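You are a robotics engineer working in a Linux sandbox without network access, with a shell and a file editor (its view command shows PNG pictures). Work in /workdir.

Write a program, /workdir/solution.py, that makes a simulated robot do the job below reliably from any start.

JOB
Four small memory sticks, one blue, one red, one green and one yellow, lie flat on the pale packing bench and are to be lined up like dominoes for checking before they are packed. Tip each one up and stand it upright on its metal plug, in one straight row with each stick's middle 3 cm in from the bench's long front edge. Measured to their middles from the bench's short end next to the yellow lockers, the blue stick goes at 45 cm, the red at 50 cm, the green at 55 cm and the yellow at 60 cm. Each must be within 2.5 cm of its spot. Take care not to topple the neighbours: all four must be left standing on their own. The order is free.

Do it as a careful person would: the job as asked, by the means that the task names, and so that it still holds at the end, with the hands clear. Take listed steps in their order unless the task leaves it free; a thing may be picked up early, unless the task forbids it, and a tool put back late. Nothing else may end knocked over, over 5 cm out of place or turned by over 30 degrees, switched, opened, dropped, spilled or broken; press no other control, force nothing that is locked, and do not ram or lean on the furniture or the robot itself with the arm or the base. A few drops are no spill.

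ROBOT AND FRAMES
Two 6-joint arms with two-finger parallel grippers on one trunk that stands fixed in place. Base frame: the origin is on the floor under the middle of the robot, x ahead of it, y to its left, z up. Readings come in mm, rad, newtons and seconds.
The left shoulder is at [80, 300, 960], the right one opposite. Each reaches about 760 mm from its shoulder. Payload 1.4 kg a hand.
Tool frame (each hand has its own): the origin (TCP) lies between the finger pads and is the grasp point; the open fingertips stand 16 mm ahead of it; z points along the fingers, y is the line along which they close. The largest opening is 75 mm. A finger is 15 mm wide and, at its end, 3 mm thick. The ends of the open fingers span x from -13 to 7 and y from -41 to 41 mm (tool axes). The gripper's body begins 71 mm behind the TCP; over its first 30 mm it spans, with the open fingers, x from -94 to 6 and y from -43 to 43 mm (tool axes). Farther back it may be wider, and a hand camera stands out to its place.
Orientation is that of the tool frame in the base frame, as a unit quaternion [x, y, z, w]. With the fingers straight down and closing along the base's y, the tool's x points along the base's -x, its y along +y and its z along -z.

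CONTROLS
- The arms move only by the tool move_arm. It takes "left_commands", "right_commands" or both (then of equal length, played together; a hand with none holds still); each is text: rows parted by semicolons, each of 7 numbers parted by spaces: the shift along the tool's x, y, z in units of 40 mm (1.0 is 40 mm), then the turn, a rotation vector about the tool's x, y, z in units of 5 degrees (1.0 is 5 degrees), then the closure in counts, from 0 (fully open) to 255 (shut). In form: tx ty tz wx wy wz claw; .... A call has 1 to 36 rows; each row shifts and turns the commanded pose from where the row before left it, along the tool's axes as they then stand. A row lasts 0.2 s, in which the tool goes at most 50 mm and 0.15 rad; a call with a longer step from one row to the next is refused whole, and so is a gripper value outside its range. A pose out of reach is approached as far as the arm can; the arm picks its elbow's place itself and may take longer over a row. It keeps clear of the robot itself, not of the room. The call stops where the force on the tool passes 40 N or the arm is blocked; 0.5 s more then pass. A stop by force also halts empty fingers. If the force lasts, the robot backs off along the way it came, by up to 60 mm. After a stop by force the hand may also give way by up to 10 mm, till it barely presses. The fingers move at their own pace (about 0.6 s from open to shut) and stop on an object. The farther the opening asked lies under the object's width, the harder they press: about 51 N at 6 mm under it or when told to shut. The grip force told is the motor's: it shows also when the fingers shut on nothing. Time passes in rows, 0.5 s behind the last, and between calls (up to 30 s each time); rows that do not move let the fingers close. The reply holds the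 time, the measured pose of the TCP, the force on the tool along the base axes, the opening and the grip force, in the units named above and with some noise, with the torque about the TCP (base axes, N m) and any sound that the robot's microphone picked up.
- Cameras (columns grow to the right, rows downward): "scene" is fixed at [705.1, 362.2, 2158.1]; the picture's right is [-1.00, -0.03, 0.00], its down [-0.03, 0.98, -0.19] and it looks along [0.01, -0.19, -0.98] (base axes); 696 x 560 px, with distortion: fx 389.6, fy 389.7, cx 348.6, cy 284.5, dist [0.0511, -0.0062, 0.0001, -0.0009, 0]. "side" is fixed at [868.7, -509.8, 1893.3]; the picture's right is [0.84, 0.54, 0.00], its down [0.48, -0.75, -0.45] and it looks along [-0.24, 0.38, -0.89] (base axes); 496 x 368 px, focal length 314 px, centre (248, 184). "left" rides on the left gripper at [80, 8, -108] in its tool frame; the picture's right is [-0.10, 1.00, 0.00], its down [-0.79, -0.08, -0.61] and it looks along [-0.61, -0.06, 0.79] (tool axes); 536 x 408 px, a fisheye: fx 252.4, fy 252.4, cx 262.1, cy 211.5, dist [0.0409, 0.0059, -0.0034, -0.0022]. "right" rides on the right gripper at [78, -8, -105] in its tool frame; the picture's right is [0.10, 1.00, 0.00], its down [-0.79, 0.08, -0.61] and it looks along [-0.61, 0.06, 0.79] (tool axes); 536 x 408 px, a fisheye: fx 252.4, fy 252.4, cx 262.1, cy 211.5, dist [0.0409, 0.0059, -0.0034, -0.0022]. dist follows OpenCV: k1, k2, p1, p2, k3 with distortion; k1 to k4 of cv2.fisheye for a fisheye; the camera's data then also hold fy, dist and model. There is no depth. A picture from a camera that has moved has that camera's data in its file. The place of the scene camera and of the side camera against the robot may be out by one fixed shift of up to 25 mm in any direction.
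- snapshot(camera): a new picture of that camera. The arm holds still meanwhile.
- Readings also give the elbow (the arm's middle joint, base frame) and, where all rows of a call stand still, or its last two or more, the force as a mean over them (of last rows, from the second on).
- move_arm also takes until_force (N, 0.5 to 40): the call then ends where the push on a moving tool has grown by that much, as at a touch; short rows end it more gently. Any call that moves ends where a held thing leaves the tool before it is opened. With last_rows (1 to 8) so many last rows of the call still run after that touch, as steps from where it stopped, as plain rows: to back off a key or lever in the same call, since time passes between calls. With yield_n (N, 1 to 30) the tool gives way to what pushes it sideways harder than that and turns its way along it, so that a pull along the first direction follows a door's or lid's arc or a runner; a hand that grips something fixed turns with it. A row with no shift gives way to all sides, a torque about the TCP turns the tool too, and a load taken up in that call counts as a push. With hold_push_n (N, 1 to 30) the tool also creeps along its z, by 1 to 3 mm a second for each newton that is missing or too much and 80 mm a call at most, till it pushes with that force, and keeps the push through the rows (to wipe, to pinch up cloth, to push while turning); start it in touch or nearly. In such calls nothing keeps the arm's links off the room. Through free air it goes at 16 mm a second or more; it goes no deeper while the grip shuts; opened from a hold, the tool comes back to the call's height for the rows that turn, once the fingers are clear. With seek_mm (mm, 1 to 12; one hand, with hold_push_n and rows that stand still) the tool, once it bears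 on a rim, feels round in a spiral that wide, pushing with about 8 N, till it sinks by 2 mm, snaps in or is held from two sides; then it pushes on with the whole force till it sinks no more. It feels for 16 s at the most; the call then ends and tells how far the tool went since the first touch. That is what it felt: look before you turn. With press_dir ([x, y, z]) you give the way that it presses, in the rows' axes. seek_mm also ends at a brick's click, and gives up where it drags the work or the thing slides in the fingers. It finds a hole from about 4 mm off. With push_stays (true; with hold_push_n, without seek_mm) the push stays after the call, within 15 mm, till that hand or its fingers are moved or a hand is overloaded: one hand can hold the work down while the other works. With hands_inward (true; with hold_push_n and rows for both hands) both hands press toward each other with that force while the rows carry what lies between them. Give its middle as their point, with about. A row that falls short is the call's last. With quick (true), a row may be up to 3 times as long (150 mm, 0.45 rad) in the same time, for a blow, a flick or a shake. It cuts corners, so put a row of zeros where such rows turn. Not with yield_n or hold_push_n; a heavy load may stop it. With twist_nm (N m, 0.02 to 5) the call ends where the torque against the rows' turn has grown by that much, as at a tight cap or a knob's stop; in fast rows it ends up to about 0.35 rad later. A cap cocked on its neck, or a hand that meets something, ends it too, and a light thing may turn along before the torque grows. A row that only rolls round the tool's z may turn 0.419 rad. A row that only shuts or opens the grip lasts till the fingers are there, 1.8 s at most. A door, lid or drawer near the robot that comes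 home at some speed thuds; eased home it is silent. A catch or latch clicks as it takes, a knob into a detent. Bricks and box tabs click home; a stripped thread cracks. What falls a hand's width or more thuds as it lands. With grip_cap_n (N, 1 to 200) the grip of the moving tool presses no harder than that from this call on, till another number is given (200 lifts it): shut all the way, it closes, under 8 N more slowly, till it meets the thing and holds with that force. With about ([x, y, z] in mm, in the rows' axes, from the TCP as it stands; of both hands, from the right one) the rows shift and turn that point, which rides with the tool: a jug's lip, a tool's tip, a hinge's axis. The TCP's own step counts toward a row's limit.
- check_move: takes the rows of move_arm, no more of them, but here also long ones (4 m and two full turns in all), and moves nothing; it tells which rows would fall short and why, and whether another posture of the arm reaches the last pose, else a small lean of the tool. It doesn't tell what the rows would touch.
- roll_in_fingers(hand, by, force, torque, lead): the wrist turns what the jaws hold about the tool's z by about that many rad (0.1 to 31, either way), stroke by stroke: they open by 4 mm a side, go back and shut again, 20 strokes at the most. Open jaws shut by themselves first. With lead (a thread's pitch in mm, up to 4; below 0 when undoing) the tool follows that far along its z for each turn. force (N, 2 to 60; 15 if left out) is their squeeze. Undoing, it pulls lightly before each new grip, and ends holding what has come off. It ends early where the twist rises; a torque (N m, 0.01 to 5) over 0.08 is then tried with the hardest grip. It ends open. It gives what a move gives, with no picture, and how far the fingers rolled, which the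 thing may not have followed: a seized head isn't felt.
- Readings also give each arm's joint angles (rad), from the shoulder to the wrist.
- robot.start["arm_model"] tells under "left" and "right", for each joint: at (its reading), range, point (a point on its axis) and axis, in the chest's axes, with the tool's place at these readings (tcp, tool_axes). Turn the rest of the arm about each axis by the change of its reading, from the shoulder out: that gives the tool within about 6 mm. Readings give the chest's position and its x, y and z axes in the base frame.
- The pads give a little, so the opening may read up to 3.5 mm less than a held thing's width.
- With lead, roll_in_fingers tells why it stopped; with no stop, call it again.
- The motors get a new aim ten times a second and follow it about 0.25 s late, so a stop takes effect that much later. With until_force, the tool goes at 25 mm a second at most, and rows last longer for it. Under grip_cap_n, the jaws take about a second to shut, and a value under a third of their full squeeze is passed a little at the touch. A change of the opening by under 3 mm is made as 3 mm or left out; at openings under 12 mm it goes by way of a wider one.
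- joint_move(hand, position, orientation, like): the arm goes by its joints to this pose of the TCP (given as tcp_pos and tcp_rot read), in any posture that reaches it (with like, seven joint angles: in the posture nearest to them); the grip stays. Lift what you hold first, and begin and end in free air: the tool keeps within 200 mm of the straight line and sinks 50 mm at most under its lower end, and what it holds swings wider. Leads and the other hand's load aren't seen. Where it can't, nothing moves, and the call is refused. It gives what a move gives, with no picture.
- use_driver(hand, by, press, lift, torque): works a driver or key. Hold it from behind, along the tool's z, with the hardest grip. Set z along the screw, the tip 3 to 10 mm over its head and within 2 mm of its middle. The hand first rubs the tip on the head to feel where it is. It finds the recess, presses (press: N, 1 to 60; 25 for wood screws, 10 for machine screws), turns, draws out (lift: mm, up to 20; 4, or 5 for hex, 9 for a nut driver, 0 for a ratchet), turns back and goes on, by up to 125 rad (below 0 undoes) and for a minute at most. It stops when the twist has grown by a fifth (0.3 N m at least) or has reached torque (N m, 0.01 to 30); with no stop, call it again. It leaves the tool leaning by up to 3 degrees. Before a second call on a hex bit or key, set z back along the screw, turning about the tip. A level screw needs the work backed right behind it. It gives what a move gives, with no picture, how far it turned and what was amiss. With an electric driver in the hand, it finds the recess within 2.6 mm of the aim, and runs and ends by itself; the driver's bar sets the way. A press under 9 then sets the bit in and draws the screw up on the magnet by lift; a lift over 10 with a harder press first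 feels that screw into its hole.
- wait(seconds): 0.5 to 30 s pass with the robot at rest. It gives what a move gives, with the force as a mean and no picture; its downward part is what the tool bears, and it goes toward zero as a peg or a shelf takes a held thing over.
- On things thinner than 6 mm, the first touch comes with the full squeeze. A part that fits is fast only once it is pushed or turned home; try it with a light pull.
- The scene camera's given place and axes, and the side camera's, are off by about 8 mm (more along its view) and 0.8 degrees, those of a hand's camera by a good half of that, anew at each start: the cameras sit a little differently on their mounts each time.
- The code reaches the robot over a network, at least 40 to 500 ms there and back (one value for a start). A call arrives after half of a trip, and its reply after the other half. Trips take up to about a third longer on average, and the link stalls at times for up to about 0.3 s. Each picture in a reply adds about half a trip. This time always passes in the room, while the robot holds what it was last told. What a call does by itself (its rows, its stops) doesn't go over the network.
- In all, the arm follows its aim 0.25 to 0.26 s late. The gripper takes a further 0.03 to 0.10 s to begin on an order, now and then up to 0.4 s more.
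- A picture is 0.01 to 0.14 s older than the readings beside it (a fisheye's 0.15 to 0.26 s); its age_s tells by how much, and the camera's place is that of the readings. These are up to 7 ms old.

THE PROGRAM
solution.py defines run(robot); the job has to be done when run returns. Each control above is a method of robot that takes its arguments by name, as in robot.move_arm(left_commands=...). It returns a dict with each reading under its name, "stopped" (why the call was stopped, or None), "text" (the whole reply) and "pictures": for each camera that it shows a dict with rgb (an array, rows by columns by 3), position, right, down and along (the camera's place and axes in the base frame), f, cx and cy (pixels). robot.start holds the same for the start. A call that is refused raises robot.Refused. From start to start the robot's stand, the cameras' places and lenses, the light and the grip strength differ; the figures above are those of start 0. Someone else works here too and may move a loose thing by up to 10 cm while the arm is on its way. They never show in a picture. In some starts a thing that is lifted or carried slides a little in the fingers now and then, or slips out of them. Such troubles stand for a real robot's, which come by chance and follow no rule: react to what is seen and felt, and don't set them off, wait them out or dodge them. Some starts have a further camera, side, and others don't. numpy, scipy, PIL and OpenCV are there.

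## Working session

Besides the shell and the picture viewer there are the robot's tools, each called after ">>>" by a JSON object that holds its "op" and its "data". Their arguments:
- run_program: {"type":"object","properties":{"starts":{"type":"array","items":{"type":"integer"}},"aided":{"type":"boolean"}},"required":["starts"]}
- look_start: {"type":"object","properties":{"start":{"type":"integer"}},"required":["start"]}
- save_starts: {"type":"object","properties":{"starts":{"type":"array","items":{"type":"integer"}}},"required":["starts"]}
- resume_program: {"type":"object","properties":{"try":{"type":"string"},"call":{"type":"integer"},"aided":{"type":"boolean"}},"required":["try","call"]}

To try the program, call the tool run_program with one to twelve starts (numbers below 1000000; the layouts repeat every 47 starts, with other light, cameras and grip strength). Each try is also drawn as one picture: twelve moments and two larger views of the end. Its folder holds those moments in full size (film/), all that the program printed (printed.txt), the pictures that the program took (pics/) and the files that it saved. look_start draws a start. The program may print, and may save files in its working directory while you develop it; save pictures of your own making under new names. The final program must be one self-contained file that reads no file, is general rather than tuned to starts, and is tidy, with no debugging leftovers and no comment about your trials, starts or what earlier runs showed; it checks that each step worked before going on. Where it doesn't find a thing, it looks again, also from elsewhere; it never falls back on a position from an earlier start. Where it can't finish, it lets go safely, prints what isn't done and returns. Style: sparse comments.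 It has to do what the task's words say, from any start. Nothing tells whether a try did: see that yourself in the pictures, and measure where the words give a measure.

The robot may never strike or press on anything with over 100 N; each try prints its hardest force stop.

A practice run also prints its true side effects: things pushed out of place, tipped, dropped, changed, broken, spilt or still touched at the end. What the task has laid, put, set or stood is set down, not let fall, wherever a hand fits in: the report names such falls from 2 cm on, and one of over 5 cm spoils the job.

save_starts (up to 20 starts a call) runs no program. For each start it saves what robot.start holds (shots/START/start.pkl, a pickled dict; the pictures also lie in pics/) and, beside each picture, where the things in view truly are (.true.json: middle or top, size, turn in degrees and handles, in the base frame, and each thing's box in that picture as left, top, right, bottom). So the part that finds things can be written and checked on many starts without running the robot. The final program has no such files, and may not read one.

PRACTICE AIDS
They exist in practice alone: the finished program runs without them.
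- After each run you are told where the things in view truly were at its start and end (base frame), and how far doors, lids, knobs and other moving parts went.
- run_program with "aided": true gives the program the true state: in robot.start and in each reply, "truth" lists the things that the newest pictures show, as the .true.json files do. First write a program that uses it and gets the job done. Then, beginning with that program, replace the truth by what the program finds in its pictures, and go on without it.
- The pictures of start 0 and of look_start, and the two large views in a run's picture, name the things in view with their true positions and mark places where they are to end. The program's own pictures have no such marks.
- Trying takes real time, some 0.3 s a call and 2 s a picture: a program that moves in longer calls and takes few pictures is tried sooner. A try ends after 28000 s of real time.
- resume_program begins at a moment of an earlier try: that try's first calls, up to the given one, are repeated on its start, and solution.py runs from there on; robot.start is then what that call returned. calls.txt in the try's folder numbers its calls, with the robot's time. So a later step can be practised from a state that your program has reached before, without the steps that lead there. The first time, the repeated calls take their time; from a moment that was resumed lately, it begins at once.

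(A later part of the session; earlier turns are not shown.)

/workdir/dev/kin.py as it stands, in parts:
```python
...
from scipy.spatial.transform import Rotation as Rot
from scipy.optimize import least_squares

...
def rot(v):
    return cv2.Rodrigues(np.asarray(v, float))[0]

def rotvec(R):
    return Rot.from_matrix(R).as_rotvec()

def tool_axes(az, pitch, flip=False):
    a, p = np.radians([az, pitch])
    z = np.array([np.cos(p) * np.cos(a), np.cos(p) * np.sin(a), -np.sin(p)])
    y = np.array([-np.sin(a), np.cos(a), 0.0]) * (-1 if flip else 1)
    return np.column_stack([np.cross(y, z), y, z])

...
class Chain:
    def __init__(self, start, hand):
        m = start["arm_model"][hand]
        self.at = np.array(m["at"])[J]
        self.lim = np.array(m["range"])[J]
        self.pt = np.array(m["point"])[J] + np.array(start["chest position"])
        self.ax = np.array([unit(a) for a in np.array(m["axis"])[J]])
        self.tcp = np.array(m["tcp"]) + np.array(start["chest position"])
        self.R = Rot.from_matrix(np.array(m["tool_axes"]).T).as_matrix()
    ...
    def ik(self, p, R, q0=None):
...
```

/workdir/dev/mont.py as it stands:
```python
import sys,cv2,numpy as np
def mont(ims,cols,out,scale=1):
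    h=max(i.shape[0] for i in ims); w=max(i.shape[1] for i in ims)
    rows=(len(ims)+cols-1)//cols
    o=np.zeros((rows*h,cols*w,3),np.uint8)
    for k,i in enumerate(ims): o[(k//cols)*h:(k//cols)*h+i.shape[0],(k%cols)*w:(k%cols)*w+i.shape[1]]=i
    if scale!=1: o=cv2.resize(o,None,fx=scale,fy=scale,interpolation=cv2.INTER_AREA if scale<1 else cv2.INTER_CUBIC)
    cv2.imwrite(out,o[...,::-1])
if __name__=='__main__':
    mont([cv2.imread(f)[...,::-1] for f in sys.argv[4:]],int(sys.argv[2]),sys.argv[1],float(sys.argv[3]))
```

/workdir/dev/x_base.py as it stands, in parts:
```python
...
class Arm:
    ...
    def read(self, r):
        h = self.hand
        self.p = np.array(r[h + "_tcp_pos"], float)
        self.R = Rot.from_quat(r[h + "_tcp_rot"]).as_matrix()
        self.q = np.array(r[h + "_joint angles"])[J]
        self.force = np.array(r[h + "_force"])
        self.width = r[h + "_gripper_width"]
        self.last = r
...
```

View /workdir/m1.png

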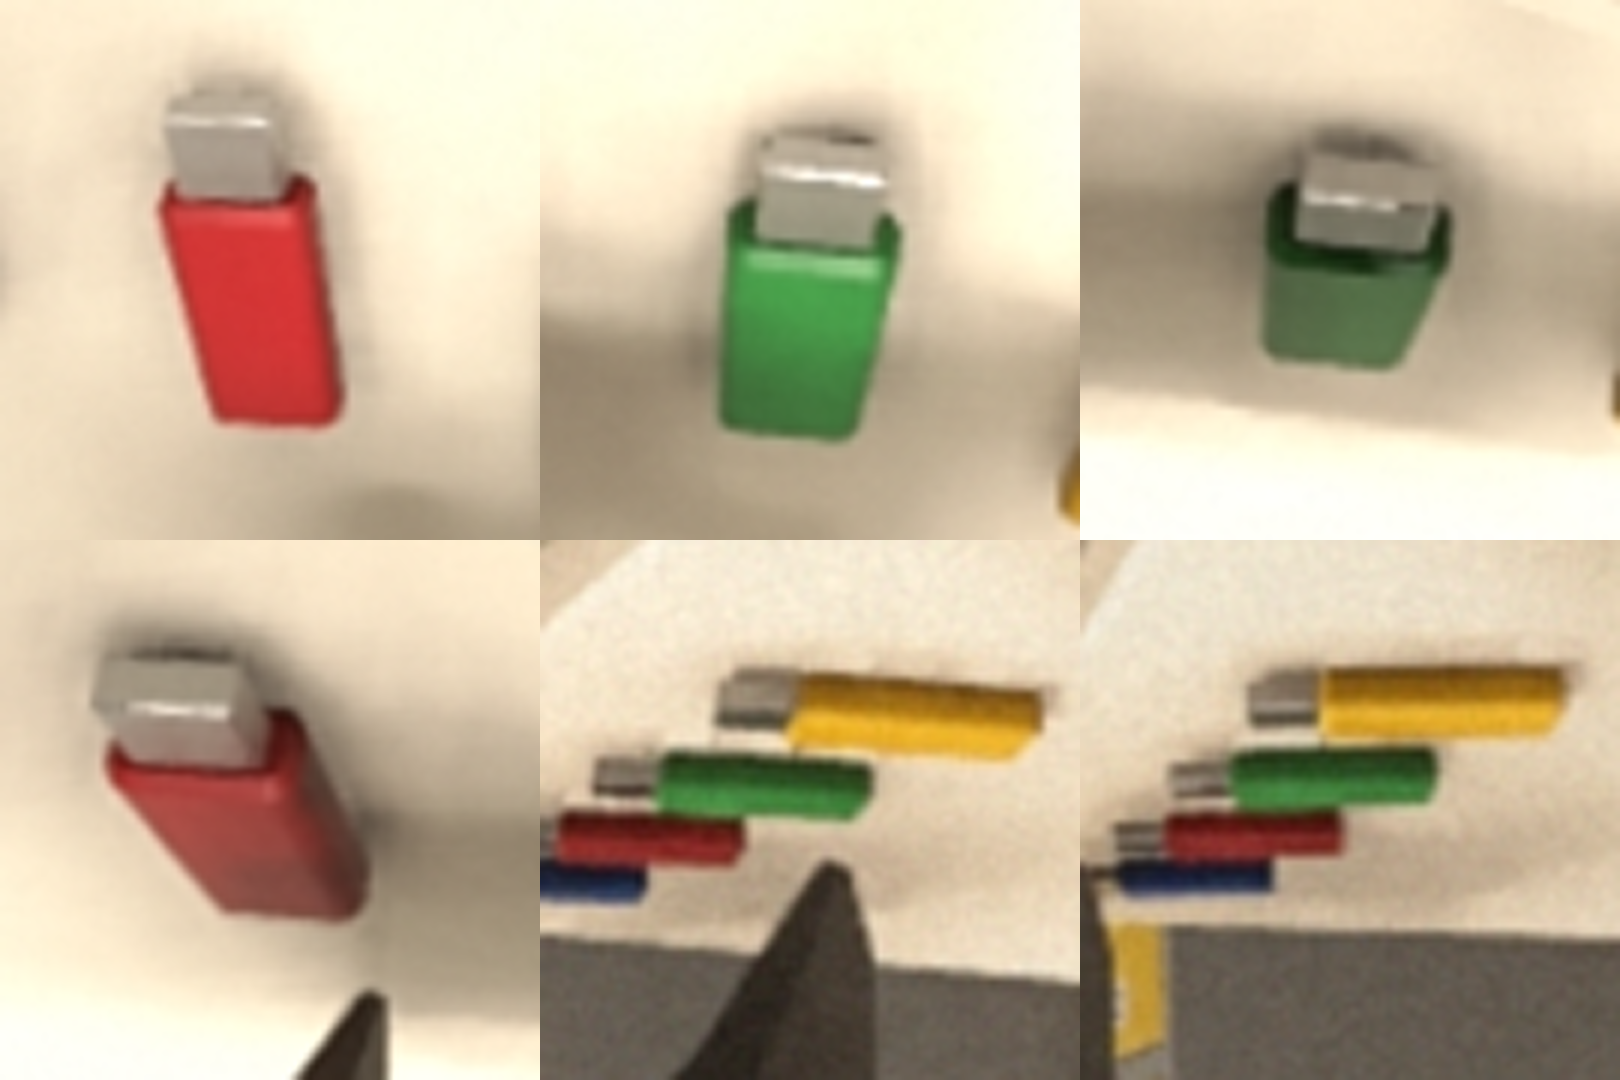

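```bash
cd /workdir/dev; cat > vis.py <<'E'

class View:
    """One picture with its lens; axes holds right, down and along as columns."""

    def __init__(self, pic):
        self.rgb = np.asarray(pic["rgb"])
        self.pos = np.array(pic["position"], float)
        self.axes = Rot.from_matrix(np.column_stack([pic["right"], pic["down"], pic["along"]])).as_matrix()
        self.focal = np.array([pic["f"], pic.get("fy", pic["f"])], float)
        self.centre = np.array([pic["cx"], pic["cy"]], float)
        self.fisheye = pic.get("model") == "fisheye"
        self.dist = np.zeros(5)
        given = pic.get("dist")
        if given is not None:
            self.dist[:len(given)] = given

    def _bend(self, t):
        k = self.dist
        return t * (1 + t**2 * (k[0] + t**2 * (k[1] + t**2 * (k[2] + t**2 * k[3]))))

    def _warp(self, xy):
        k1, k2, p1, p2, k3 = self.dist
        x, y = xy[..., 0], xy[..., 1]
        r = x * x + y * y
        g = 1 + r * (k1 + r * (k2 + r * k3))
        return np.stack([x * g + 2 * p1 * x * y + p2 * (r + 2 * x * x),
                         y * g + p1 * (r + 2 * y * y) + 2 * p2 * x * y], -1)

    def pixel(self, local):
        local = np.asarray(local, float)
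        if self.fisheye:
            r = np.hypot(local[..., 0], local[..., 1]) + 1e-9
            xy = local[..., :2] * (self._bend(np.minimum(np.arctan2(r, local[..., 2]), 1.6)) / r)[..., None]
        else:
            xy = self._warp(local[..., :2] / np.maximum(local[..., 2:], 1e-6))
        return xy * self.focal + self.centre

    def ray(self, px):
        seen = (np.asarray(px, float) - self.centre) / self.focal
        if self.fisheye:
            r = np.hypot(seen[..., 0], seen[..., 1]) + 1e-9
            t = r.copy()
            for _ in range(8):
                t = t + r - self._bend(t)
            return np.concatenate([seen * (np.sin(t) / r)[..., None], np.cos(t)[..., None]], -1)
        xy = seen.copy()
        for _ in range(8):
            xy = xy + seen - self._warp(xy)
        v = np.concatenate([xy, np.ones_like(xy[..., :1])], -1)
        return v / np.linalg.norm(v, axis=-1, keepdims=True)

    def project(self, points):
        return self.pixel((np.asarray(points, float) - self.pos) @ self.axes)

    def on_plane(self, px, z):
        d = self.ray(px) @ self.axes.T
        return self.pos + d * ((z - self.pos[2]) / d[..., 2:])


def sample(img, px):
    px = np.asarray(px)
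    return ndimage.map_coordinates(img, [px[..., 1], px[..., 0]], order=1, mode="nearest")


def edge_points(view, skip=None):
    grey = cv2.GaussianBlur(np.sqrt(view.rgb.astype(np.float32).mean(2) * 255), (0, 0), 1.1)
    gx, gy = cv2.Scharr(grey, cv2.CV_32F, 1, 0) / 32, cv2.Scharr(grey, cv2.CV_32F, 0, 1) / 32
    mag = np.hypot(gx, gy)
    low = max(1.0, 2.5 * np.median(mag))
    thin = cv2.Canny((gx * 64).astype(np.int16), (gy * 64).astype(np.int16), 64 * low, 100 * low, L2gradient=True) > 0
    thin[:3] = thin[-3:] = thin[:, :3] = thin[:, -3:] = False
    if skip is not None:
        thin &= ~skip
    rows, cols = np.nonzero(thin)
    px = np.column_stack([cols, rows]).astype(float)
    across = np.column_stack([gx[thin], gy[thin]]) / mag[thin][:, None]
    a, b, c = sample(mag, px - across), mag[thin], sample(mag, px + across)
    px += across * np.clip(0.5 * (a - c) / np.minimum(a - 2 * b + c, -1e-6), -0.7, 0.7)[:, None]
    return rows, cols, px, across


def straight_edges(view, skip=None, shortest=14):
    """Straight edges that may run along an axis of the room, as bundles of rays."""
    rows, cols, px, across = edge_points(view, skip)
    rays = view.ray(px)
    normal = np.cross(rays, view.ray(px + across[:, ::-1] * [1, -1]))
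    normal /= np.linalg.norm(normal, axis=1, keepdims=True)
    f, found = view.focal[0], []
    for k, axis in enumerate(view.axes):
        side = np.cross(rays, axis)
        agree = (normal * side).sum(1) / np.linalg.norm(side, axis=1)
        for sign in (1, -1):
            use = np.nonzero(sign * agree > np.cos(0.35))[0]
            mask = np.zeros(view.rgb.shape[:2], np.uint8)
            mask[rows[use], cols[use]] = 1
            label = cv2.connectedComponents(mask, connectivity=8)[1][rows[use], cols[use]]
            todo = [use[label == i] for i in np.nonzero(np.bincount(label) >= shortest)[0]]
            while todo:
                part = todo.pop()
                if len(part) < shortest:
                    continue
                n, t, m = np.linalg.eigh(rays[part].T @ rays[part])[1].T
                along, off = rays[part] @ t, rays[part] @ n * f
                if off.std() < 0.3:
                    found.append(dict(axis=k, n=n, t=t, m=m, rays=rays[part], px=px[part], count=len(part),
                                      spread=along.std(), noise=max(off.std(), 0.12) / f))
                else:
                    order = part[np.argsort(along)]
                    todo += [order[:len(order) // 2], order[len(order) // 2:]]
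    return found


def room_axes(view, edges, prior=0.06):
    """Camera axes that best line the edges up with the room, and the covariance of that turn."""
    kind = np.array([e["axis"] for e in edges])
    n, t, m = (np.array([e[k] for e in edges]) for k in "ntm")
    count, spread, noise = (np.array([e[k] for e in edges]) for k in ("count", "spread", "noise"))
    d = view.axes[kind]
    sigma = np.sqrt(6 * noise**2 / count * ((d * m).sum(1)**2 + ((d * t).sum(1) / spread)**2) + 0.0015**2)
    slope = np.cross(n @ view.axes.T, np.eye(3)[kind])
    miss = (n * d).sum(1)
    weight = np.sqrt(count)
    picks = np.random.default_rng(0).choice(len(edges), (3000, 3), p=count / count.sum())
    lhs, rhs = slope[picks], -miss[picks]
    turns = np.linalg.solve(lhs.transpose(0, 2, 1) @ lhs + 1e-4 * np.eye(3), lhs.transpose(0, 2, 1) @ rhs[..., None])[..., 0]
    off = (miss + turns @ slope.T) / np.hypot(sigma, 0.003)
    score = np.exp(-off**2 / 2) @ weight - 2 * ((turns / prior)**2).sum(1)
    turn = turns[score.argmax()]
    for _ in range(12):
        axes = rot(turn) @ view.axes
        miss = (n * axes[kind]).sum(1)
        slope = np.cross(n @ axes.T, np.eye(3)[kind])
        w = 1 / (1 + (miss / sigma / 2.5)**2)**2 / sigma**2
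        info = slope.T @ (slope * w[:, None]) + np.eye(3) / prior**2
        turn = rotvec(rot(-np.linalg.solve(info, slope.T @ (w * miss) + turn / prior**2)) @ rot(turn))
    for e, m_, s_ in zip(edges, miss, sigma):
        e["fits"] = abs(m_) < 3 * s_
    return rot(turn) @ view.axes, np.linalg.inv(info)


def dark_parts(view):
    value = cv2.GaussianBlur(view.rgb, (0, 0), 1).max(2)
    dark = cv2.morphologyEx((value < 0.33 * np.percentile(value, 90)).astype(np.uint8), cv2.MORPH_OPEN, np.ones((5, 5), np.uint8))
    return cv2.dilate(dark, np.ones((9, 9), np.uint8)) > 0
E
sed -i 's/^from scipy.optimize import least_squares/from scipy.optimize import least_squares\nfrom scipy import ndimage/' kin.py
cat > lib.py <<'E'
import pickle,json,glob,os,sys
for f in ('kin.py','vis.py'): exec(open('/workdir/dev/'+f).read())
from mont import mont
np.set_printoptions(precision=2,suppress=True,linewidth=170)
def loadpic(f):
    d=json.load(open(f[:-4]+'.json')); d['rgb']=cv2.imread(f)[...,::-1].copy(); return d
def draw_edges(v,E):
    im=v.rgb.copy()
    for e in E:
        if e.get('fits'):
            p=e['px'].round().astype(int); im[p[:,1],p[:,0]]=[(255,0,0),(0,200,0),(0,0,255)][e['axis']]
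    return im
E
cat > t1.py <<'E'
from lib import *
ims=[]
for f in sorted(glob.glob('../runs/004_start0/pics/*right.png'))+sorted(glob.glob('../runs/004_start0/pics/*left.png')):
    v=View(loadpic(f)); t=time.time()
    E=straight_edges(v,dark_parts(v)); A,C=room_axes(v,E)
    print(f[-14:],len(E),sum(e['fits'] for e in E),np.degrees(rotvec(A@v.axes.T)),np.degrees(np.sqrt(np.diag(C))),round(time.time()-t,2))
    ims.append(draw_edges(v,E))
mont([ims[i] for i in (1,3,6,10,11,15)],3,'../m1.png')
for i in range(8):
    s=pickle.load(open(f'../shots/{i}/start.pkl','rb'))
    for h in ('left','right'):
        v=View(s['pictures'][h]); R=Rot.from_quat(s[h+'_tcp_rot']).as_matrix()
        E=straight_edges(v,dark_parts(v)); A,C=room_axes(v,E)
        print(i,h,R.T@(v.pos-s[h+'_tcp_pos']),R.T@v.axes[:,2],v.focal,v.centre,v.rgb.shape,np.degrees(rotvec(A@v.axes.T)),np.degrees(np.sqrt(np.diag(C))))
E
python3 t1.py
```

```text
/000_right.png 127 96 [ 0.26 -1.57  0.48] [0.05 0.06 0.05] 0.05
/004_right.png 142 100 [ 0.25 -1.18  0.29] [0.04 0.05 0.05] 0.04
/007_right.png 131 70 [ 0.05 -1.53  0.37] [0.05 0.06 0.05] 0.04
/009_right.png 129 79 [-0.06 -1.3   0.53] [0.05 0.06 0.05] 0.04
/011_right.png 126 66 [-0.28 -1.02  0.51] [0.04 0.05 0.06] 0.03
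/013_right.png 140 91 [-0.16 -1.47  0.33] [0.04 0.05 0.06] 0.04
/016_right.png 147 108 [ 0.57 -0.62  0.73] [0.03 0.06 0.06] 0.04
/018_right.png 152 101 [-0.34 -1.55  0.39] [0.04 0.06 0.05] 0.04
/020_right.png 111 60 [ 0.2  -1.5   0.27] [0.08 0.06 0.05] 0.03
s/000_left.png 121 90 [-2.98  0.46  1.2 ] [0.05 0.04 0.06] 0.03
s/025_left.png 125 100 [-1.92  1.67 -1.31] [0.03 0.07 0.05] 0.03
s/028_left.png 126 89 [-1.34  1.77 -1.18] [0.04 0.07 0.06] 0.03
s/030_left.png 159 109 [-0.7   1.28 -1.73] [0.03 0.07 0.09] 0.04
s/032_left.png 81 57 [-0.93  1.75 -1.3 ] [0.06 0.05 0.07] 0.03
s/034_left.png 63 44 [-0.5   2.11 -1.07] [0.08 0.05 0.08] 0.03
s/037_left.png 59 33 [-0.49  2.26 -1.15] [0.07 0.05 0.06] 0.03
0 left [  79.87    7.44 -107.78] [-0.61 -0.06  0.79] [252.4 252.4] [262.1 211.5] (408, 536, 3) [-2.98  0.46  1.2 ] [0.05 0.04 0.06]
0 right [  77.27   -7.62 -105.5 ] [-0.61  0.06  0.79] [252.4 252.4] [262.1 211.5] (408, 536, 3) [ 0.26 -1.57  0.48] [0.05 0.06 0.05]
1 left [  79.93    7.54 -107.74] [-0.61 -0.06  0.79] [252.4 252.4] [262.1 211.5] (408, 536, 3) [-2.55  1.45 -2.98] [0.05 0.06 0.05]
1 right [  79.32   -7.38 -108.11] [-0.61  0.06  0.79] [252.4 252.4] [262.1 211.5] (408, 536, 3) [-0.41 -5.34  1.55] [0.04 0.06 0.04]
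2 left [  80.22    8.29 -108.15] [-0.61 -0.06  0.79] [252.4 252.4] [262.1 211.5] (408, 536, 3) [-1.13 -1.54  2.05] [0.04 0.04 0.05]
2 right [  79.5    -8.37 -108.24] [-0.61  0.06  0.79] [252.4 252.4] [262.1 211.5] (408, 536, 3) [ 0.56 -0.53  1.59] [0.05 0.06 0.05]
3 left [  80.15    7.78 -108.14] [-0.61 -0.06  0.79] [252.4 252.4] [262.1 211.5] (408, 536, 3) [-0.02 -0.8   0.5 ] [0.05 0.04 0.06]
3 right [  78.95   -7.86 -108.22] [-0.61  0.06  0.79] [252.4 252.4] [262.1 211.5] (408, 536, 3) [1.14 1.78 1.03] [0.06 0.07 0.05]
4 left [  79.5     7.69 -108.01] [-0.61 -0.06  0.79] [252.4 252.4] [262.1 211.5] (408, 536, 3) [-1.19 -1.04  2.35] [0.04 0.05 0.05]
4 right [  80.2    -7.46 -108.04] [-0.61  0.06  0.79] [252.4 252.4] [262.1 211.5] (408, 536, 3) [ 0.15 -0.34  1.22] [0.04 0.06 0.04]
5 left [  79.58    7.45 -107.82] [-0.61 -0.06  0.79] [252.4 252.4] [262.1 211.5] (408, 536, 3) [-0.43 -0.78 -1.42] [0.05 0.04 0.05]
5 right [  80.09   -7.55 -108.09] [-0.61  0.06  0.79] [252.4 252.4] [262.1 211.5] (408, 536, 3) [ 1.58 -1.07 -3.78] [0.05 0.06 0.05]
6 left [  80.05    7.85 -108.14] [-0.61 -0.06  0.79] [252.4 252.4] [262.1 211.5] (408, 536, 3) [-0.92  0.64  2.28] [0.05 0.04 0.05]
6 right [  79.27   -8.26 -108.16] [-0.61  0.06  0.79] [252.4 252.4] [262.1 211.5] (408, 536, 3) [-1.11 -4.86  2.33] [0.05 0.06 0.05]
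7 left [  79.84    7.57 -108.06] [-0.61 -0.06  0.79] [252.4 252.4] [262.1 211.5] (408, 536, 3) [ 0.26 -1.13  0.91] [0.04 0.05 0.05]
7 right [  76.85   -7.21 -104.81] [-0.61  0.06  0.79] [252.4 252.4] [262.1 211.5] (408, 536, 3) [ 3.06 -0.27  0.16] [0.05 0.06 0.05]
```

View /workdir/m1.png

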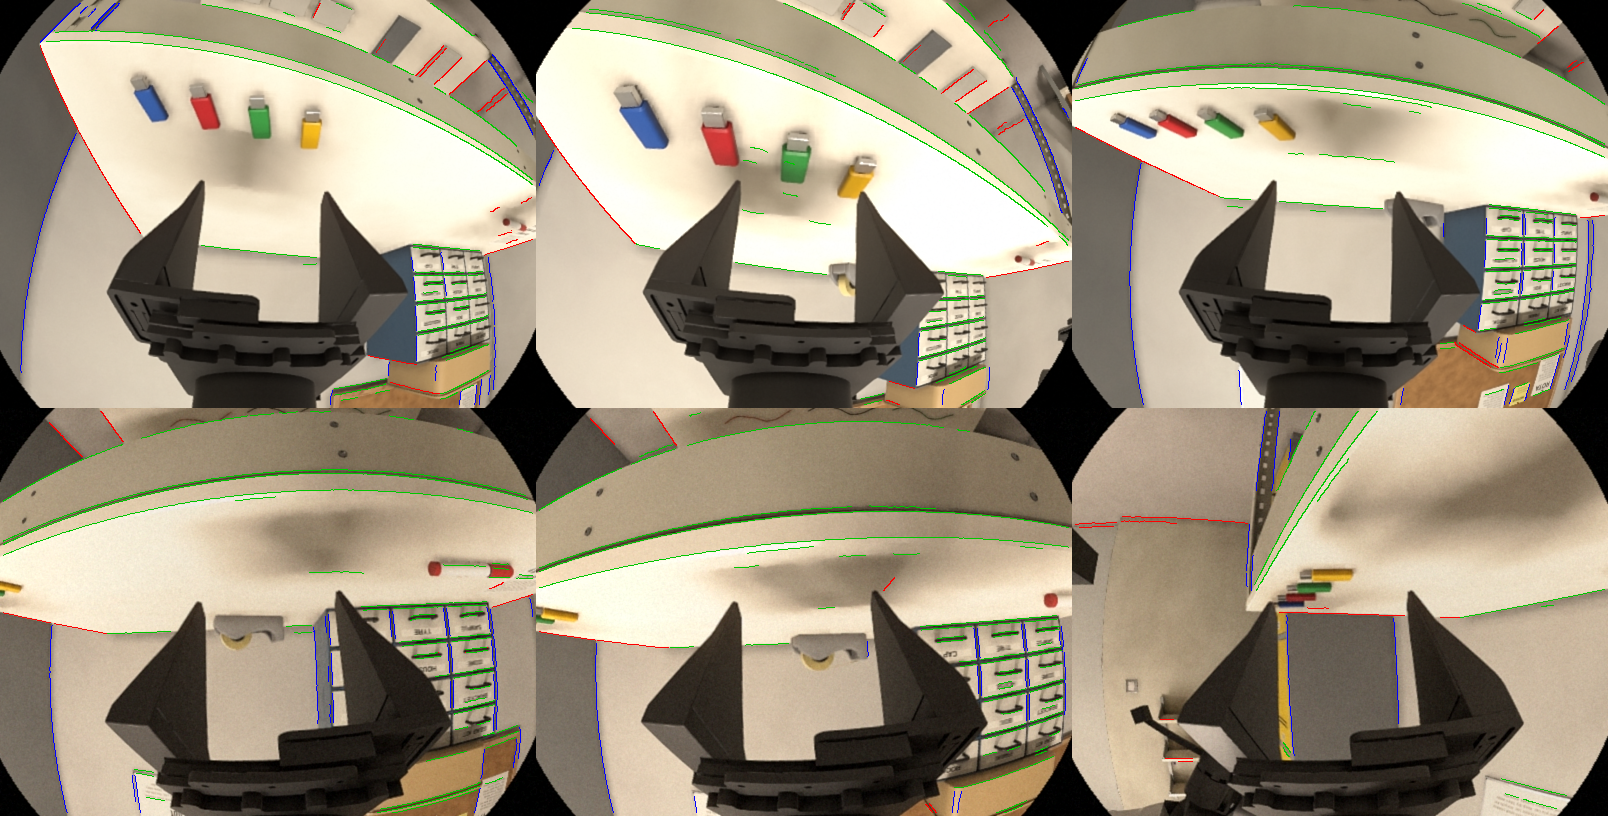

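```bash
cd /workdir/dev; cat > r2.py <<'E'
from lib import *
s=pickle.load(open('../shots/0/start.pkl','rb'))
C={h:Chain(s,h) for h in ('left','right')}
def best(h,p,R):
    c=C[h]; out=[]
    for q7 in (0,1.5,-1.5):
        q0=c.at.copy(); q0[5]=q7
        out.append(c.ik(np.array(p,float),R,q0))
    q,e=min(out,key=lambda t:t[1]); return q,round(e,1)
print('N2 place')
for p in [(510,50),(510,250),(560,100),(560,250)]:
    for az in (-90,-75):
      for pitch in (40,45):
        print(p,az,pitch,*best('left',[*p,958],tool_axes(az,pitch,True)))
print('N2 pick')
for p in [(520,-30),(570,20),(520,30),(570,70)]:
    for az in (-60,-75,-90):
        print(p,az,*best('left',[*p,926],tool_axes(az,48)))
print('stage right')
for p in [(520,-30),(570,20),(520,30),(570,-30)]:
    for az in (90,105,120):
      for pitch in (50,):
        print(p,az,pitch,*best('right',[*p,926],tool_axes(az,pitch)))
print('N1 pick')
for p in [(520,-30),(570,20),(520,100),(570,100)]:
    for az in (-90,-105,-120):
        print(p,az,*best('left',[*p,926],tool_axes(az,55,True)))
E
python3 r2.py
```

```text
N2 place
(510, 50) -90 40 [0.21 0.73 1.3  0.88 0.72 1.89] 0.0
(510, 50) -90 45 [0.22 0.73 1.24 0.96 0.81 1.88] 0.0
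(510, 50) -75 40 [0.24 0.52 1.68 0.43 0.83 2.06] 43.9
(510, 50) -75 45 [0.25 0.53 1.6  0.56 0.91 2.06] 37.8
(510, 250) -90 40 [-0.23  0.92  0.96  1.53  0.73  1.22] 0.0
(510, 250) -90 45 [-0.22  0.88  0.97  1.5   0.81  1.27] 0.0
(510, 250) -75 40 [-0.24  0.64  1.45  1.04  0.7   1.6 ] 0.0
(510, 250) -75 45 [-0.22  0.62  1.42  1.07  0.79  1.62] 0.0
(560, 100) -90 40 [0.09 1.   0.81 1.23 0.7  1.71] 0.0
(560, 100) -90 45 [0.1  1.01 0.73 1.3  0.79 1.72] 0.0
(560, 100) -75 40 [0.11 0.69 1.37 0.67 0.78 2.06] 10.9
(560, 100) -75 45 [0.12 0.71 1.29 0.78 0.86 2.06] 6.1
(560, 250) -90 40 [-0.21  1.46  0.3   1.54  0.72  1.28] 63.5
(560, 250) -90 45 [-0.19  1.27  0.3   1.54  0.8   1.3 ] 105.0
(560, 250) -75 40 [-0.21  0.84  1.1   1.15  0.7   1.64] 0.0
(560, 250) -75 45 [-0.2   0.83  1.06  1.19  0.79  1.66] 0.0
N2 pick
(520, -30) -60 [ 0.56  0.74  1.14  0.59  1.25 -0.38] 0.0
(520, -30) -75 [ 0.52  0.84  0.96  0.78  1.08 -0.64] 0.0
(520, -30) -90 [ 0.5   1.05  0.54  1.14  0.94 -0.94] 0.0
(570, 20) -60 [ 0.42  0.86  0.92  0.73  1.17 -0.49] 0.0
(570, 20) -75 [ 0.39  1.04  0.57  1.03  1.01 -0.77] 0.0
(570, 20) -90 [ 0.38  1.46  0.3   1.54  0.9  -1.07] 147.1
(520, 30) -60 [ 0.45  0.62  1.34  0.55  1.18 -0.47] 0.0
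(520, 30) -75 [ 0.42  0.71  1.16  0.75  1.02 -0.75] 0.0
(520, 30) -90 [ 0.39  0.87  0.86  1.08  0.9  -1.06] 0.0
(570, 70) -60 [ 0.33  0.77  1.08  0.7   1.12 -0.57] 0.0
(570, 70) -75 [ 0.3   0.92  0.79  0.98  0.97 -0.86] 0.0
(570, 70) -90 [ 0.29  1.39  0.3   1.54  0.88 -1.18] 78.8
stage right
(520, -30) 90 50 [ 0.4   0.9   0.81  1.12  0.94 -1.06] 0.0
(520, -30) 105 50 [ 0.39  1.36  0.3   1.54  0.88 -1.39] 28.6
(520, -30) 120 50 [ 0.4   1.53  0.3   1.54  0.88 -1.72] 128.0
(570, 20) 90 50 [ 0.45  1.54  0.3   1.54  0.96 -0.99] 217.1
(570, 20) 105 50 [ 0.44  1.57  0.3   1.54  0.89 -1.32] 299.3
(570, 20) 120 50 [ 0.44  1.75  0.3   1.54  0.88 -1.65] 296.2
(520, 30) 90 50 [ 0.51  1.13  0.38  1.25  0.97 -0.94] 0.0
(520, 30) 105 50 [ 0.5   1.48  0.3   1.54  0.9  -1.25] 132.5
(520, 30) 120 50 [ 0.49  1.62  0.3   1.54  0.88 -1.59] 201.1
(570, -30) 90 50 [ 0.37  1.46  0.3   1.54  0.93 -1.09] 141.5
(570, -30) 105 50 [ 0.36  1.6   0.3   1.54  0.88 -1.42] 202.8
(570, -30) 120 50 [ 0.36  1.71  0.3   1.54  0.89 -1.75] 255.0
N1 pick
(520, -30) -90 [0.41 0.92 0.95 1.01 1.02 2.06] 0.0
(520, -30) -105 [0.39 1.31 0.3  1.54 0.97 1.73] 127.3
(520, -30) -120 [0.39 1.69 0.3  1.54 0.97 1.44] 187.2
(570, 20) -90 [0.28 1.31 0.3  1.46 0.99 1.92] 44.4
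(570, 20) -105 [0.28 1.64 0.3  1.54 0.96 1.61] 168.8
(570, 20) -120 [0.28 1.72 0.3  1.54 0.98 1.31] 308.8
(520, 100) -90 [0.15 0.79 1.16 1.09 0.97 1.75] 0.0
(520, 100) -105 [0.15 1.1  0.6  1.53 0.96 1.43] 0.0
(520, 100) -120 [0.16 1.57 0.3  1.54 1.   1.16] 106.4
(570, 100) -90 [0.13 1.12 0.54 1.38 0.97 1.73] 0.0
(570, 100) -105 [0.13 1.6  0.3  1.54 0.97 1.44] 117.4
(570, 100) -120 [0.15 1.77 0.3  1.54 1.01 1.15] 230.6
```

View /workdir/runs/004_start0/film.png

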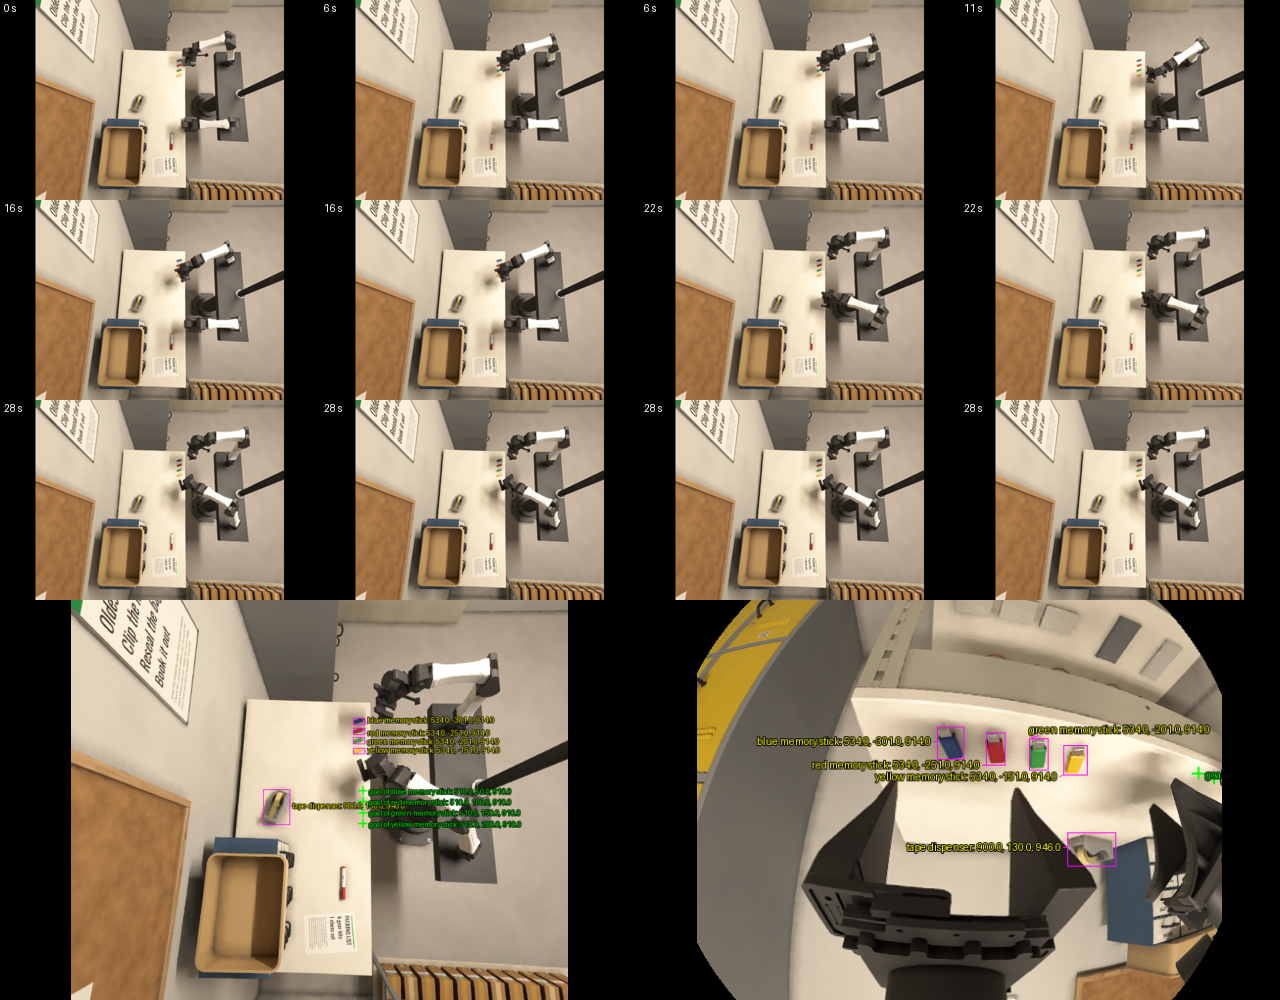

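```bash
cd /workdir/dev; cat > r3.py <<'E'
from lib import *
s=pickle.load(open('../shots/0/start.pkl','rb'))
C={h:Chain(s,h) for h in ('left','right')}
def pts(side):
    P=[[x,y,16] for x in(-8,7) for y in(-20,20)]+[[x,y,z] for x in(-94,6) for y in(-50,50) for z in(-71,-101)]
    return np.array(P,float), np.array([80,side*8,-108.])
def stick(A,e,roll):
    a=np.radians(A); u=-np.array([np.cos(a),np.sin(a),0]); n=np.array([0,0,1.]); w=np.cross(n,u)
    S=np.column_stack([u,w,n]); S=rot(w*np.radians(e))@S
    return rot(S[:,0]*np.radians(roll))@S
for pos in [(540,-30),(590,0),(590,-30)]:
  for A,e,roll in [(40,30,0),(55,30,0),(55,30,20),(55,30,-20),(55,20,-20),(70,25,-25),(55,15,-30),(55,25,-35)]:
    S=stick(A,e,roll); u,w,n=S.T; p=np.radians(60); th=np.radians(50)
    c=np.array([*pos,945.])
    zR=-np.cos(p)*u-np.sin(p)*n; RR=np.column_stack([np.cross(-w,zR),-w,zR]); pR=c+7*u-11*zR
    zL=np.cos(th)*u+np.sin(th)*w; RL=np.column_stack([np.cross(-n,zL),-n,zL]); pL=c-15*u-6*zL
    o=[]
    for h,pp,R,sd in (('right',pR,RR,-1),('left',pL,RL,1)):
        q,er=C[h].ik(pp,R); P,cam=pts(sd); W=pp+P@R.T; cw=pp+R@cam
        o.append(f"{h[0]} az{np.degrees(np.arctan2(R[1,2],R[0,2])):.0f} p{np.degrees(np.arcsin(-R[2,2])):.0f} q{q} e{er:.0f} low{W[4:,2].min()-910:.0f} cam x{cw[0]-pos[0]:.0f} z{cw[2]-910:.0f}")
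    print(pos,A,e,roll,' | '.join(o))
E
python3 r3.py
```

```text
(540, -30) 40 30 0 r az40 p30 q[ 0.45  0.39  1.82 -0.1   1.36 -0.13] e0 low67 cam x-109 z22 | l az-86 p19 q[0.3  0.98 0.96 0.38 0.49 0.47] e0 low22 cam x-68 z42
(540, -30) 55 30 0 r az55 p30 q[ 0.37  0.44  1.72  0.01  1.07 -0.32] e0 low67 cam x-79 z22 | l az-71 p19 q[ 0.32  0.75  1.43 -0.1   0.72  0.76] e0 low22 cam x-98 z42
(540, -30) 55 30 20 r az36 p27 q[ 0.5   0.37  1.91 -0.23  1.47 -0.39] e0 low49 cam x-97 z21 | l az-79 p5 q[ 0.29  0.85  1.47 -0.56  0.5   0.78] e0 low6 cam x-75 z1
(540, -30) 55 30 -20 r az74 p27 q[ 0.27  0.62  1.44  0.28  0.71 -0.3 ] e0 low49 cam x-60 z16 | l az-66 p33 q[0.36 0.75 1.26 0.32 0.94 0.84] e0 low43 cam x-107 z83
(540, -30) 55 20 -20 r az77 p36 q[ 0.3   0.72  1.16  0.66  0.81 -0.37] e0 low61 cam x-60 z42 | l az-71 p28 q[0.32 0.78 1.3  0.2  0.8  0.97] e0 low32 cam x-102 z82
(540, -30) 70 25 -25 r az95 p30 q[ 0.25  1.19  0.3   1.37  0.55 -0.79] e0 low49 cam x-18 z26 | l az-53 p34 q[0.39 0.61 1.51 0.12 1.14 1.16] e0 low43 cam x-120 z93
(540, -30) 55 15 -30 r az88 p37 q[ 0.28  0.98  0.69  1.08  0.7  -0.42] e0 low54 cam x-51 z49 | l az-73 p32 q[0.32 0.84 1.16 0.41 0.81 1.06] e0 low28 cam x-96 z102
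(540, -30) 55 25 -35 r az88 p26 q[ 0.24  0.89  0.97  0.79  0.51 -0.4 ] e0 low37 cam x-47 z20 | l az-67 p42 q[0.37 0.84 1.02 0.63 1.   0.97] e0 low55 cam x-101 z113
(590, 0) 40 30 0 r az40 p30 q[ 0.46  0.6   1.5   0.01  1.37 -0.12] e0 low67 cam x-109 z22 | l az-86 p19 q[0.23 1.36 0.3  0.92 0.44 0.35] e154 low22 cam x-68 z42
(590, 0) 55 30 0 r az55 p30 q[ 0.39  0.66  1.39  0.13  1.09 -0.31] e0 low67 cam x-79 z22 | l az-71 p19 q[0.24 0.92 1.11 0.1  0.65 0.69] e0 low22 cam x-98 z42
(590, 0) 55 30 20 r az36 p27 q[ 0.51  0.57  1.61 -0.13  1.47 -0.39] e0 low49 cam x-97 z21 | l az-79 p5 q[ 0.21  1.01  1.16 -0.37  0.42  0.74] e0 low6 cam x-75 z1
(590, 0) 55 30 -20 r az74 p27 q[ 0.3   0.87  1.02  0.43  0.73 -0.27] e0 low49 cam x-60 z16 | l az-66 p33 q[0.27 0.95 0.88 0.54 0.88 0.76] e0 low43 cam x-107 z83
(590, 0) 55 20 -20 r az77 p36 q[ 0.33  1.12  0.43  0.97  0.82 -0.35] e0 low61 cam x-60 z42 | l az-71 p28 q[0.24 0.99 0.91 0.44 0.74 0.89] e0 low32 cam x-102 z82
(590, 0) 70 25 -25 r az95 p30 q[ 0.28  1.59  0.3   1.54  0.56 -0.69] e264 low49 cam x-18 z26 | l az-53 p34 q[0.3  0.77 1.24 0.26 1.07 1.09] e0 low43 cam x-120 z93
(590, 0) 55 15 -30 r az88 p37 q[ 0.31  1.55  0.3   1.54  0.72 -0.35] e247 low54 cam x-51 z49 | l az-73 p32 q[0.24 1.1  0.66 0.71 0.76 0.97] e0 low28 cam x-96 z102
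(590, 0) 55 25 -35 r az88 p26 q[ 0.27  1.36  0.3   1.24  0.53 -0.33] e171 low37 cam x-47 z20 | l az-67 p42 q[0.28 1.21 0.3  1.02 0.95 0.89] e2 low55 cam x-101 z113
(590, -30) 40 30 0 r az40 p30 q[ 0.4   0.55  1.57 -0.01  1.32 -0.15] e0 low67 cam x-109 z22 | l az-86 p19 q[0.28 1.38 0.3  0.85 0.48 0.43] e167 low22 cam x-68 z42
(590, -30) 55 30 0 r az55 p30 q[ 0.34  0.62  1.45  0.12  1.04 -0.35] e0 low67 cam x-79 z22 | l az-71 p19 q[0.29 0.96 1.05 0.09 0.69 0.73] e0 low22 cam x-98 z42
(590, -30) 55 30 20 r az36 p27 q[ 0.45  0.52  1.68 -0.15  1.42 -0.42] e0 low49 cam x-97 z21 | l az-79 p5 q[ 0.27  1.05  1.1  -0.37  0.47  0.77] e0 low6 cam x-75 z1
(590, -30) 55 30 -20 r az74 p27 q[ 0.25  0.84  1.07  0.46  0.69 -0.33] e0 low49 cam x-60 z16 | l az-66 p33 q[0.33 1.   0.79 0.54 0.91 0.81] e0 low43 cam x-107 z83
(590, -30) 55 20 -20 r az77 p36 q[ 0.27  1.04  0.59  0.94  0.79 -0.41] e0 low61 cam x-60 z42 | l az-71 p28 q[0.3  1.03 0.84 0.43 0.78 0.94] e0 low32 cam x-102 z82
(590, -30) 70 25 -25 r az95 p30 q[ 0.23  1.57  0.3   1.54  0.55 -0.78] e244 low49 cam x-18 z26 | l az-53 p34 q[0.35 0.81 1.18 0.27 1.11 1.13] e0 low43 cam x-120 z93
(590, -30) 55 15 -30 r az88 p37 q[ 0.25  1.53  0.3   1.54  0.7  -0.43] e216 low54 cam x-51 z49 | l az-73 p32 q[0.3  1.16 0.55 0.71 0.79 1.03] e0 low28 cam x-96 z102
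(590, -30) 55 25 -35 r az88 p26 q[ 0.22  1.38  0.3   1.34  0.51 -0.42] e161 low37 cam x-47 z20 | l az-67 p42 q[0.33 1.23 0.3  1.04 0.99 0.94] e119 low55 cam x-101 z113
```

```bash
cd /workdir/dev; cat > t2.py <<'E'
from lib import *
ims=[]
for i in range(6):
    s=pickle.load(open(f'../shots/{i}/start.pkl','rb'))
    for h in ('left','right'):
        v=View(s['pictures'][h]); R=Rot.from_quat(s[h+'_tcp_rot']).as_matrix(); p=np.array(s[h+'_tcp_pos'])
        for sy in (-1,1):
            c=v.project(p+R@np.array([0,39*sy,16.])); x,y=c.round().astype(int)
            im=cv2.resize(v.rgb[y-20:y+30,x-25:x+25],None,fx=4,fy=4,interpolation=cv2.INTER_CUBIC)
            cv2.circle(im,(102,82),2,(255,0,0),-1); ims.append(im)
mont(ims,8,'../m1.png')
import collections
print(collections.Counter((h,tuple(View(p).focal),tuple(View(p).centre),p['rgb'].shape) for i in range(50) for h,p in pickle.load(open(f'../shots/{i}/start.pkl','rb'))['pictures'].items()).most_common(8))
v=View(loadpic('../runs/004_start0/pics/009_right.png'))
print(v.rgb[165,238:250]); print(v.rgb[165,268:280])
E
python3 t2.py
```

```text
[(('right', (np.float64(252.4), np.float64(252.4)), (np.float64(262.1), np.float64(211.5)), (408, 536, 3)), 50), (('left', (np.float64(252.4), np.float64(252.4)), (np.float64(262.1), np.float64(211.5)), (408, 536, 3)), 50), (('side', (np.float64(505.5), np.float64(505.5)), (np.float64(248.0), np.float64(184.0)), (368, 496, 3)), 4), (('scene', (np.float64(432.8), np.float64(432.9)), (np.float64(348.6), np.float64(284.5)), (560, 696, 3)), 2), (('scene', (np.float64(389.6), np.float64(389.7)), (np.float64(348.6), np.float64(284.5)), (560, 696, 3)), 1), (('side', (np.float64(313.6), np.float64(313.6)), (np.float64(248.0), np.float64(184.0)), (368, 496, 3)), 1), (('scene', (np.float64(379.8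), np.float64(379.9)), (np.float64(348.6), np.float64(284.5)), (560, 696, 3)), 1), (('side', (np.float64(363.8), np.float64(363.8)), (np.float64(248.0), np.float64(184.0)), (368, 496, 3)), 1)]
[[162 148 123]
 [156 142 119]
 [152 138 115]
 [152 138 116]
 [153 140 117]
 [148 139 115]
 [132 132 103]
 [103 121  83]
 [ 76 115  64]
 [ 68 123  63]
 [ 68 132  65]
 [ 69 136  67]]
[[ 72 155  73]
 [ 73 150  72]
 [ 80 142  73]
 [109 145  91]
 [156 164 126]
 [184 174 146]
 [193 177 152]
 [193 177 152]
 [194 177 152]
 [193 177 151]
 [195 180 154]
 [201 184 159]]
```

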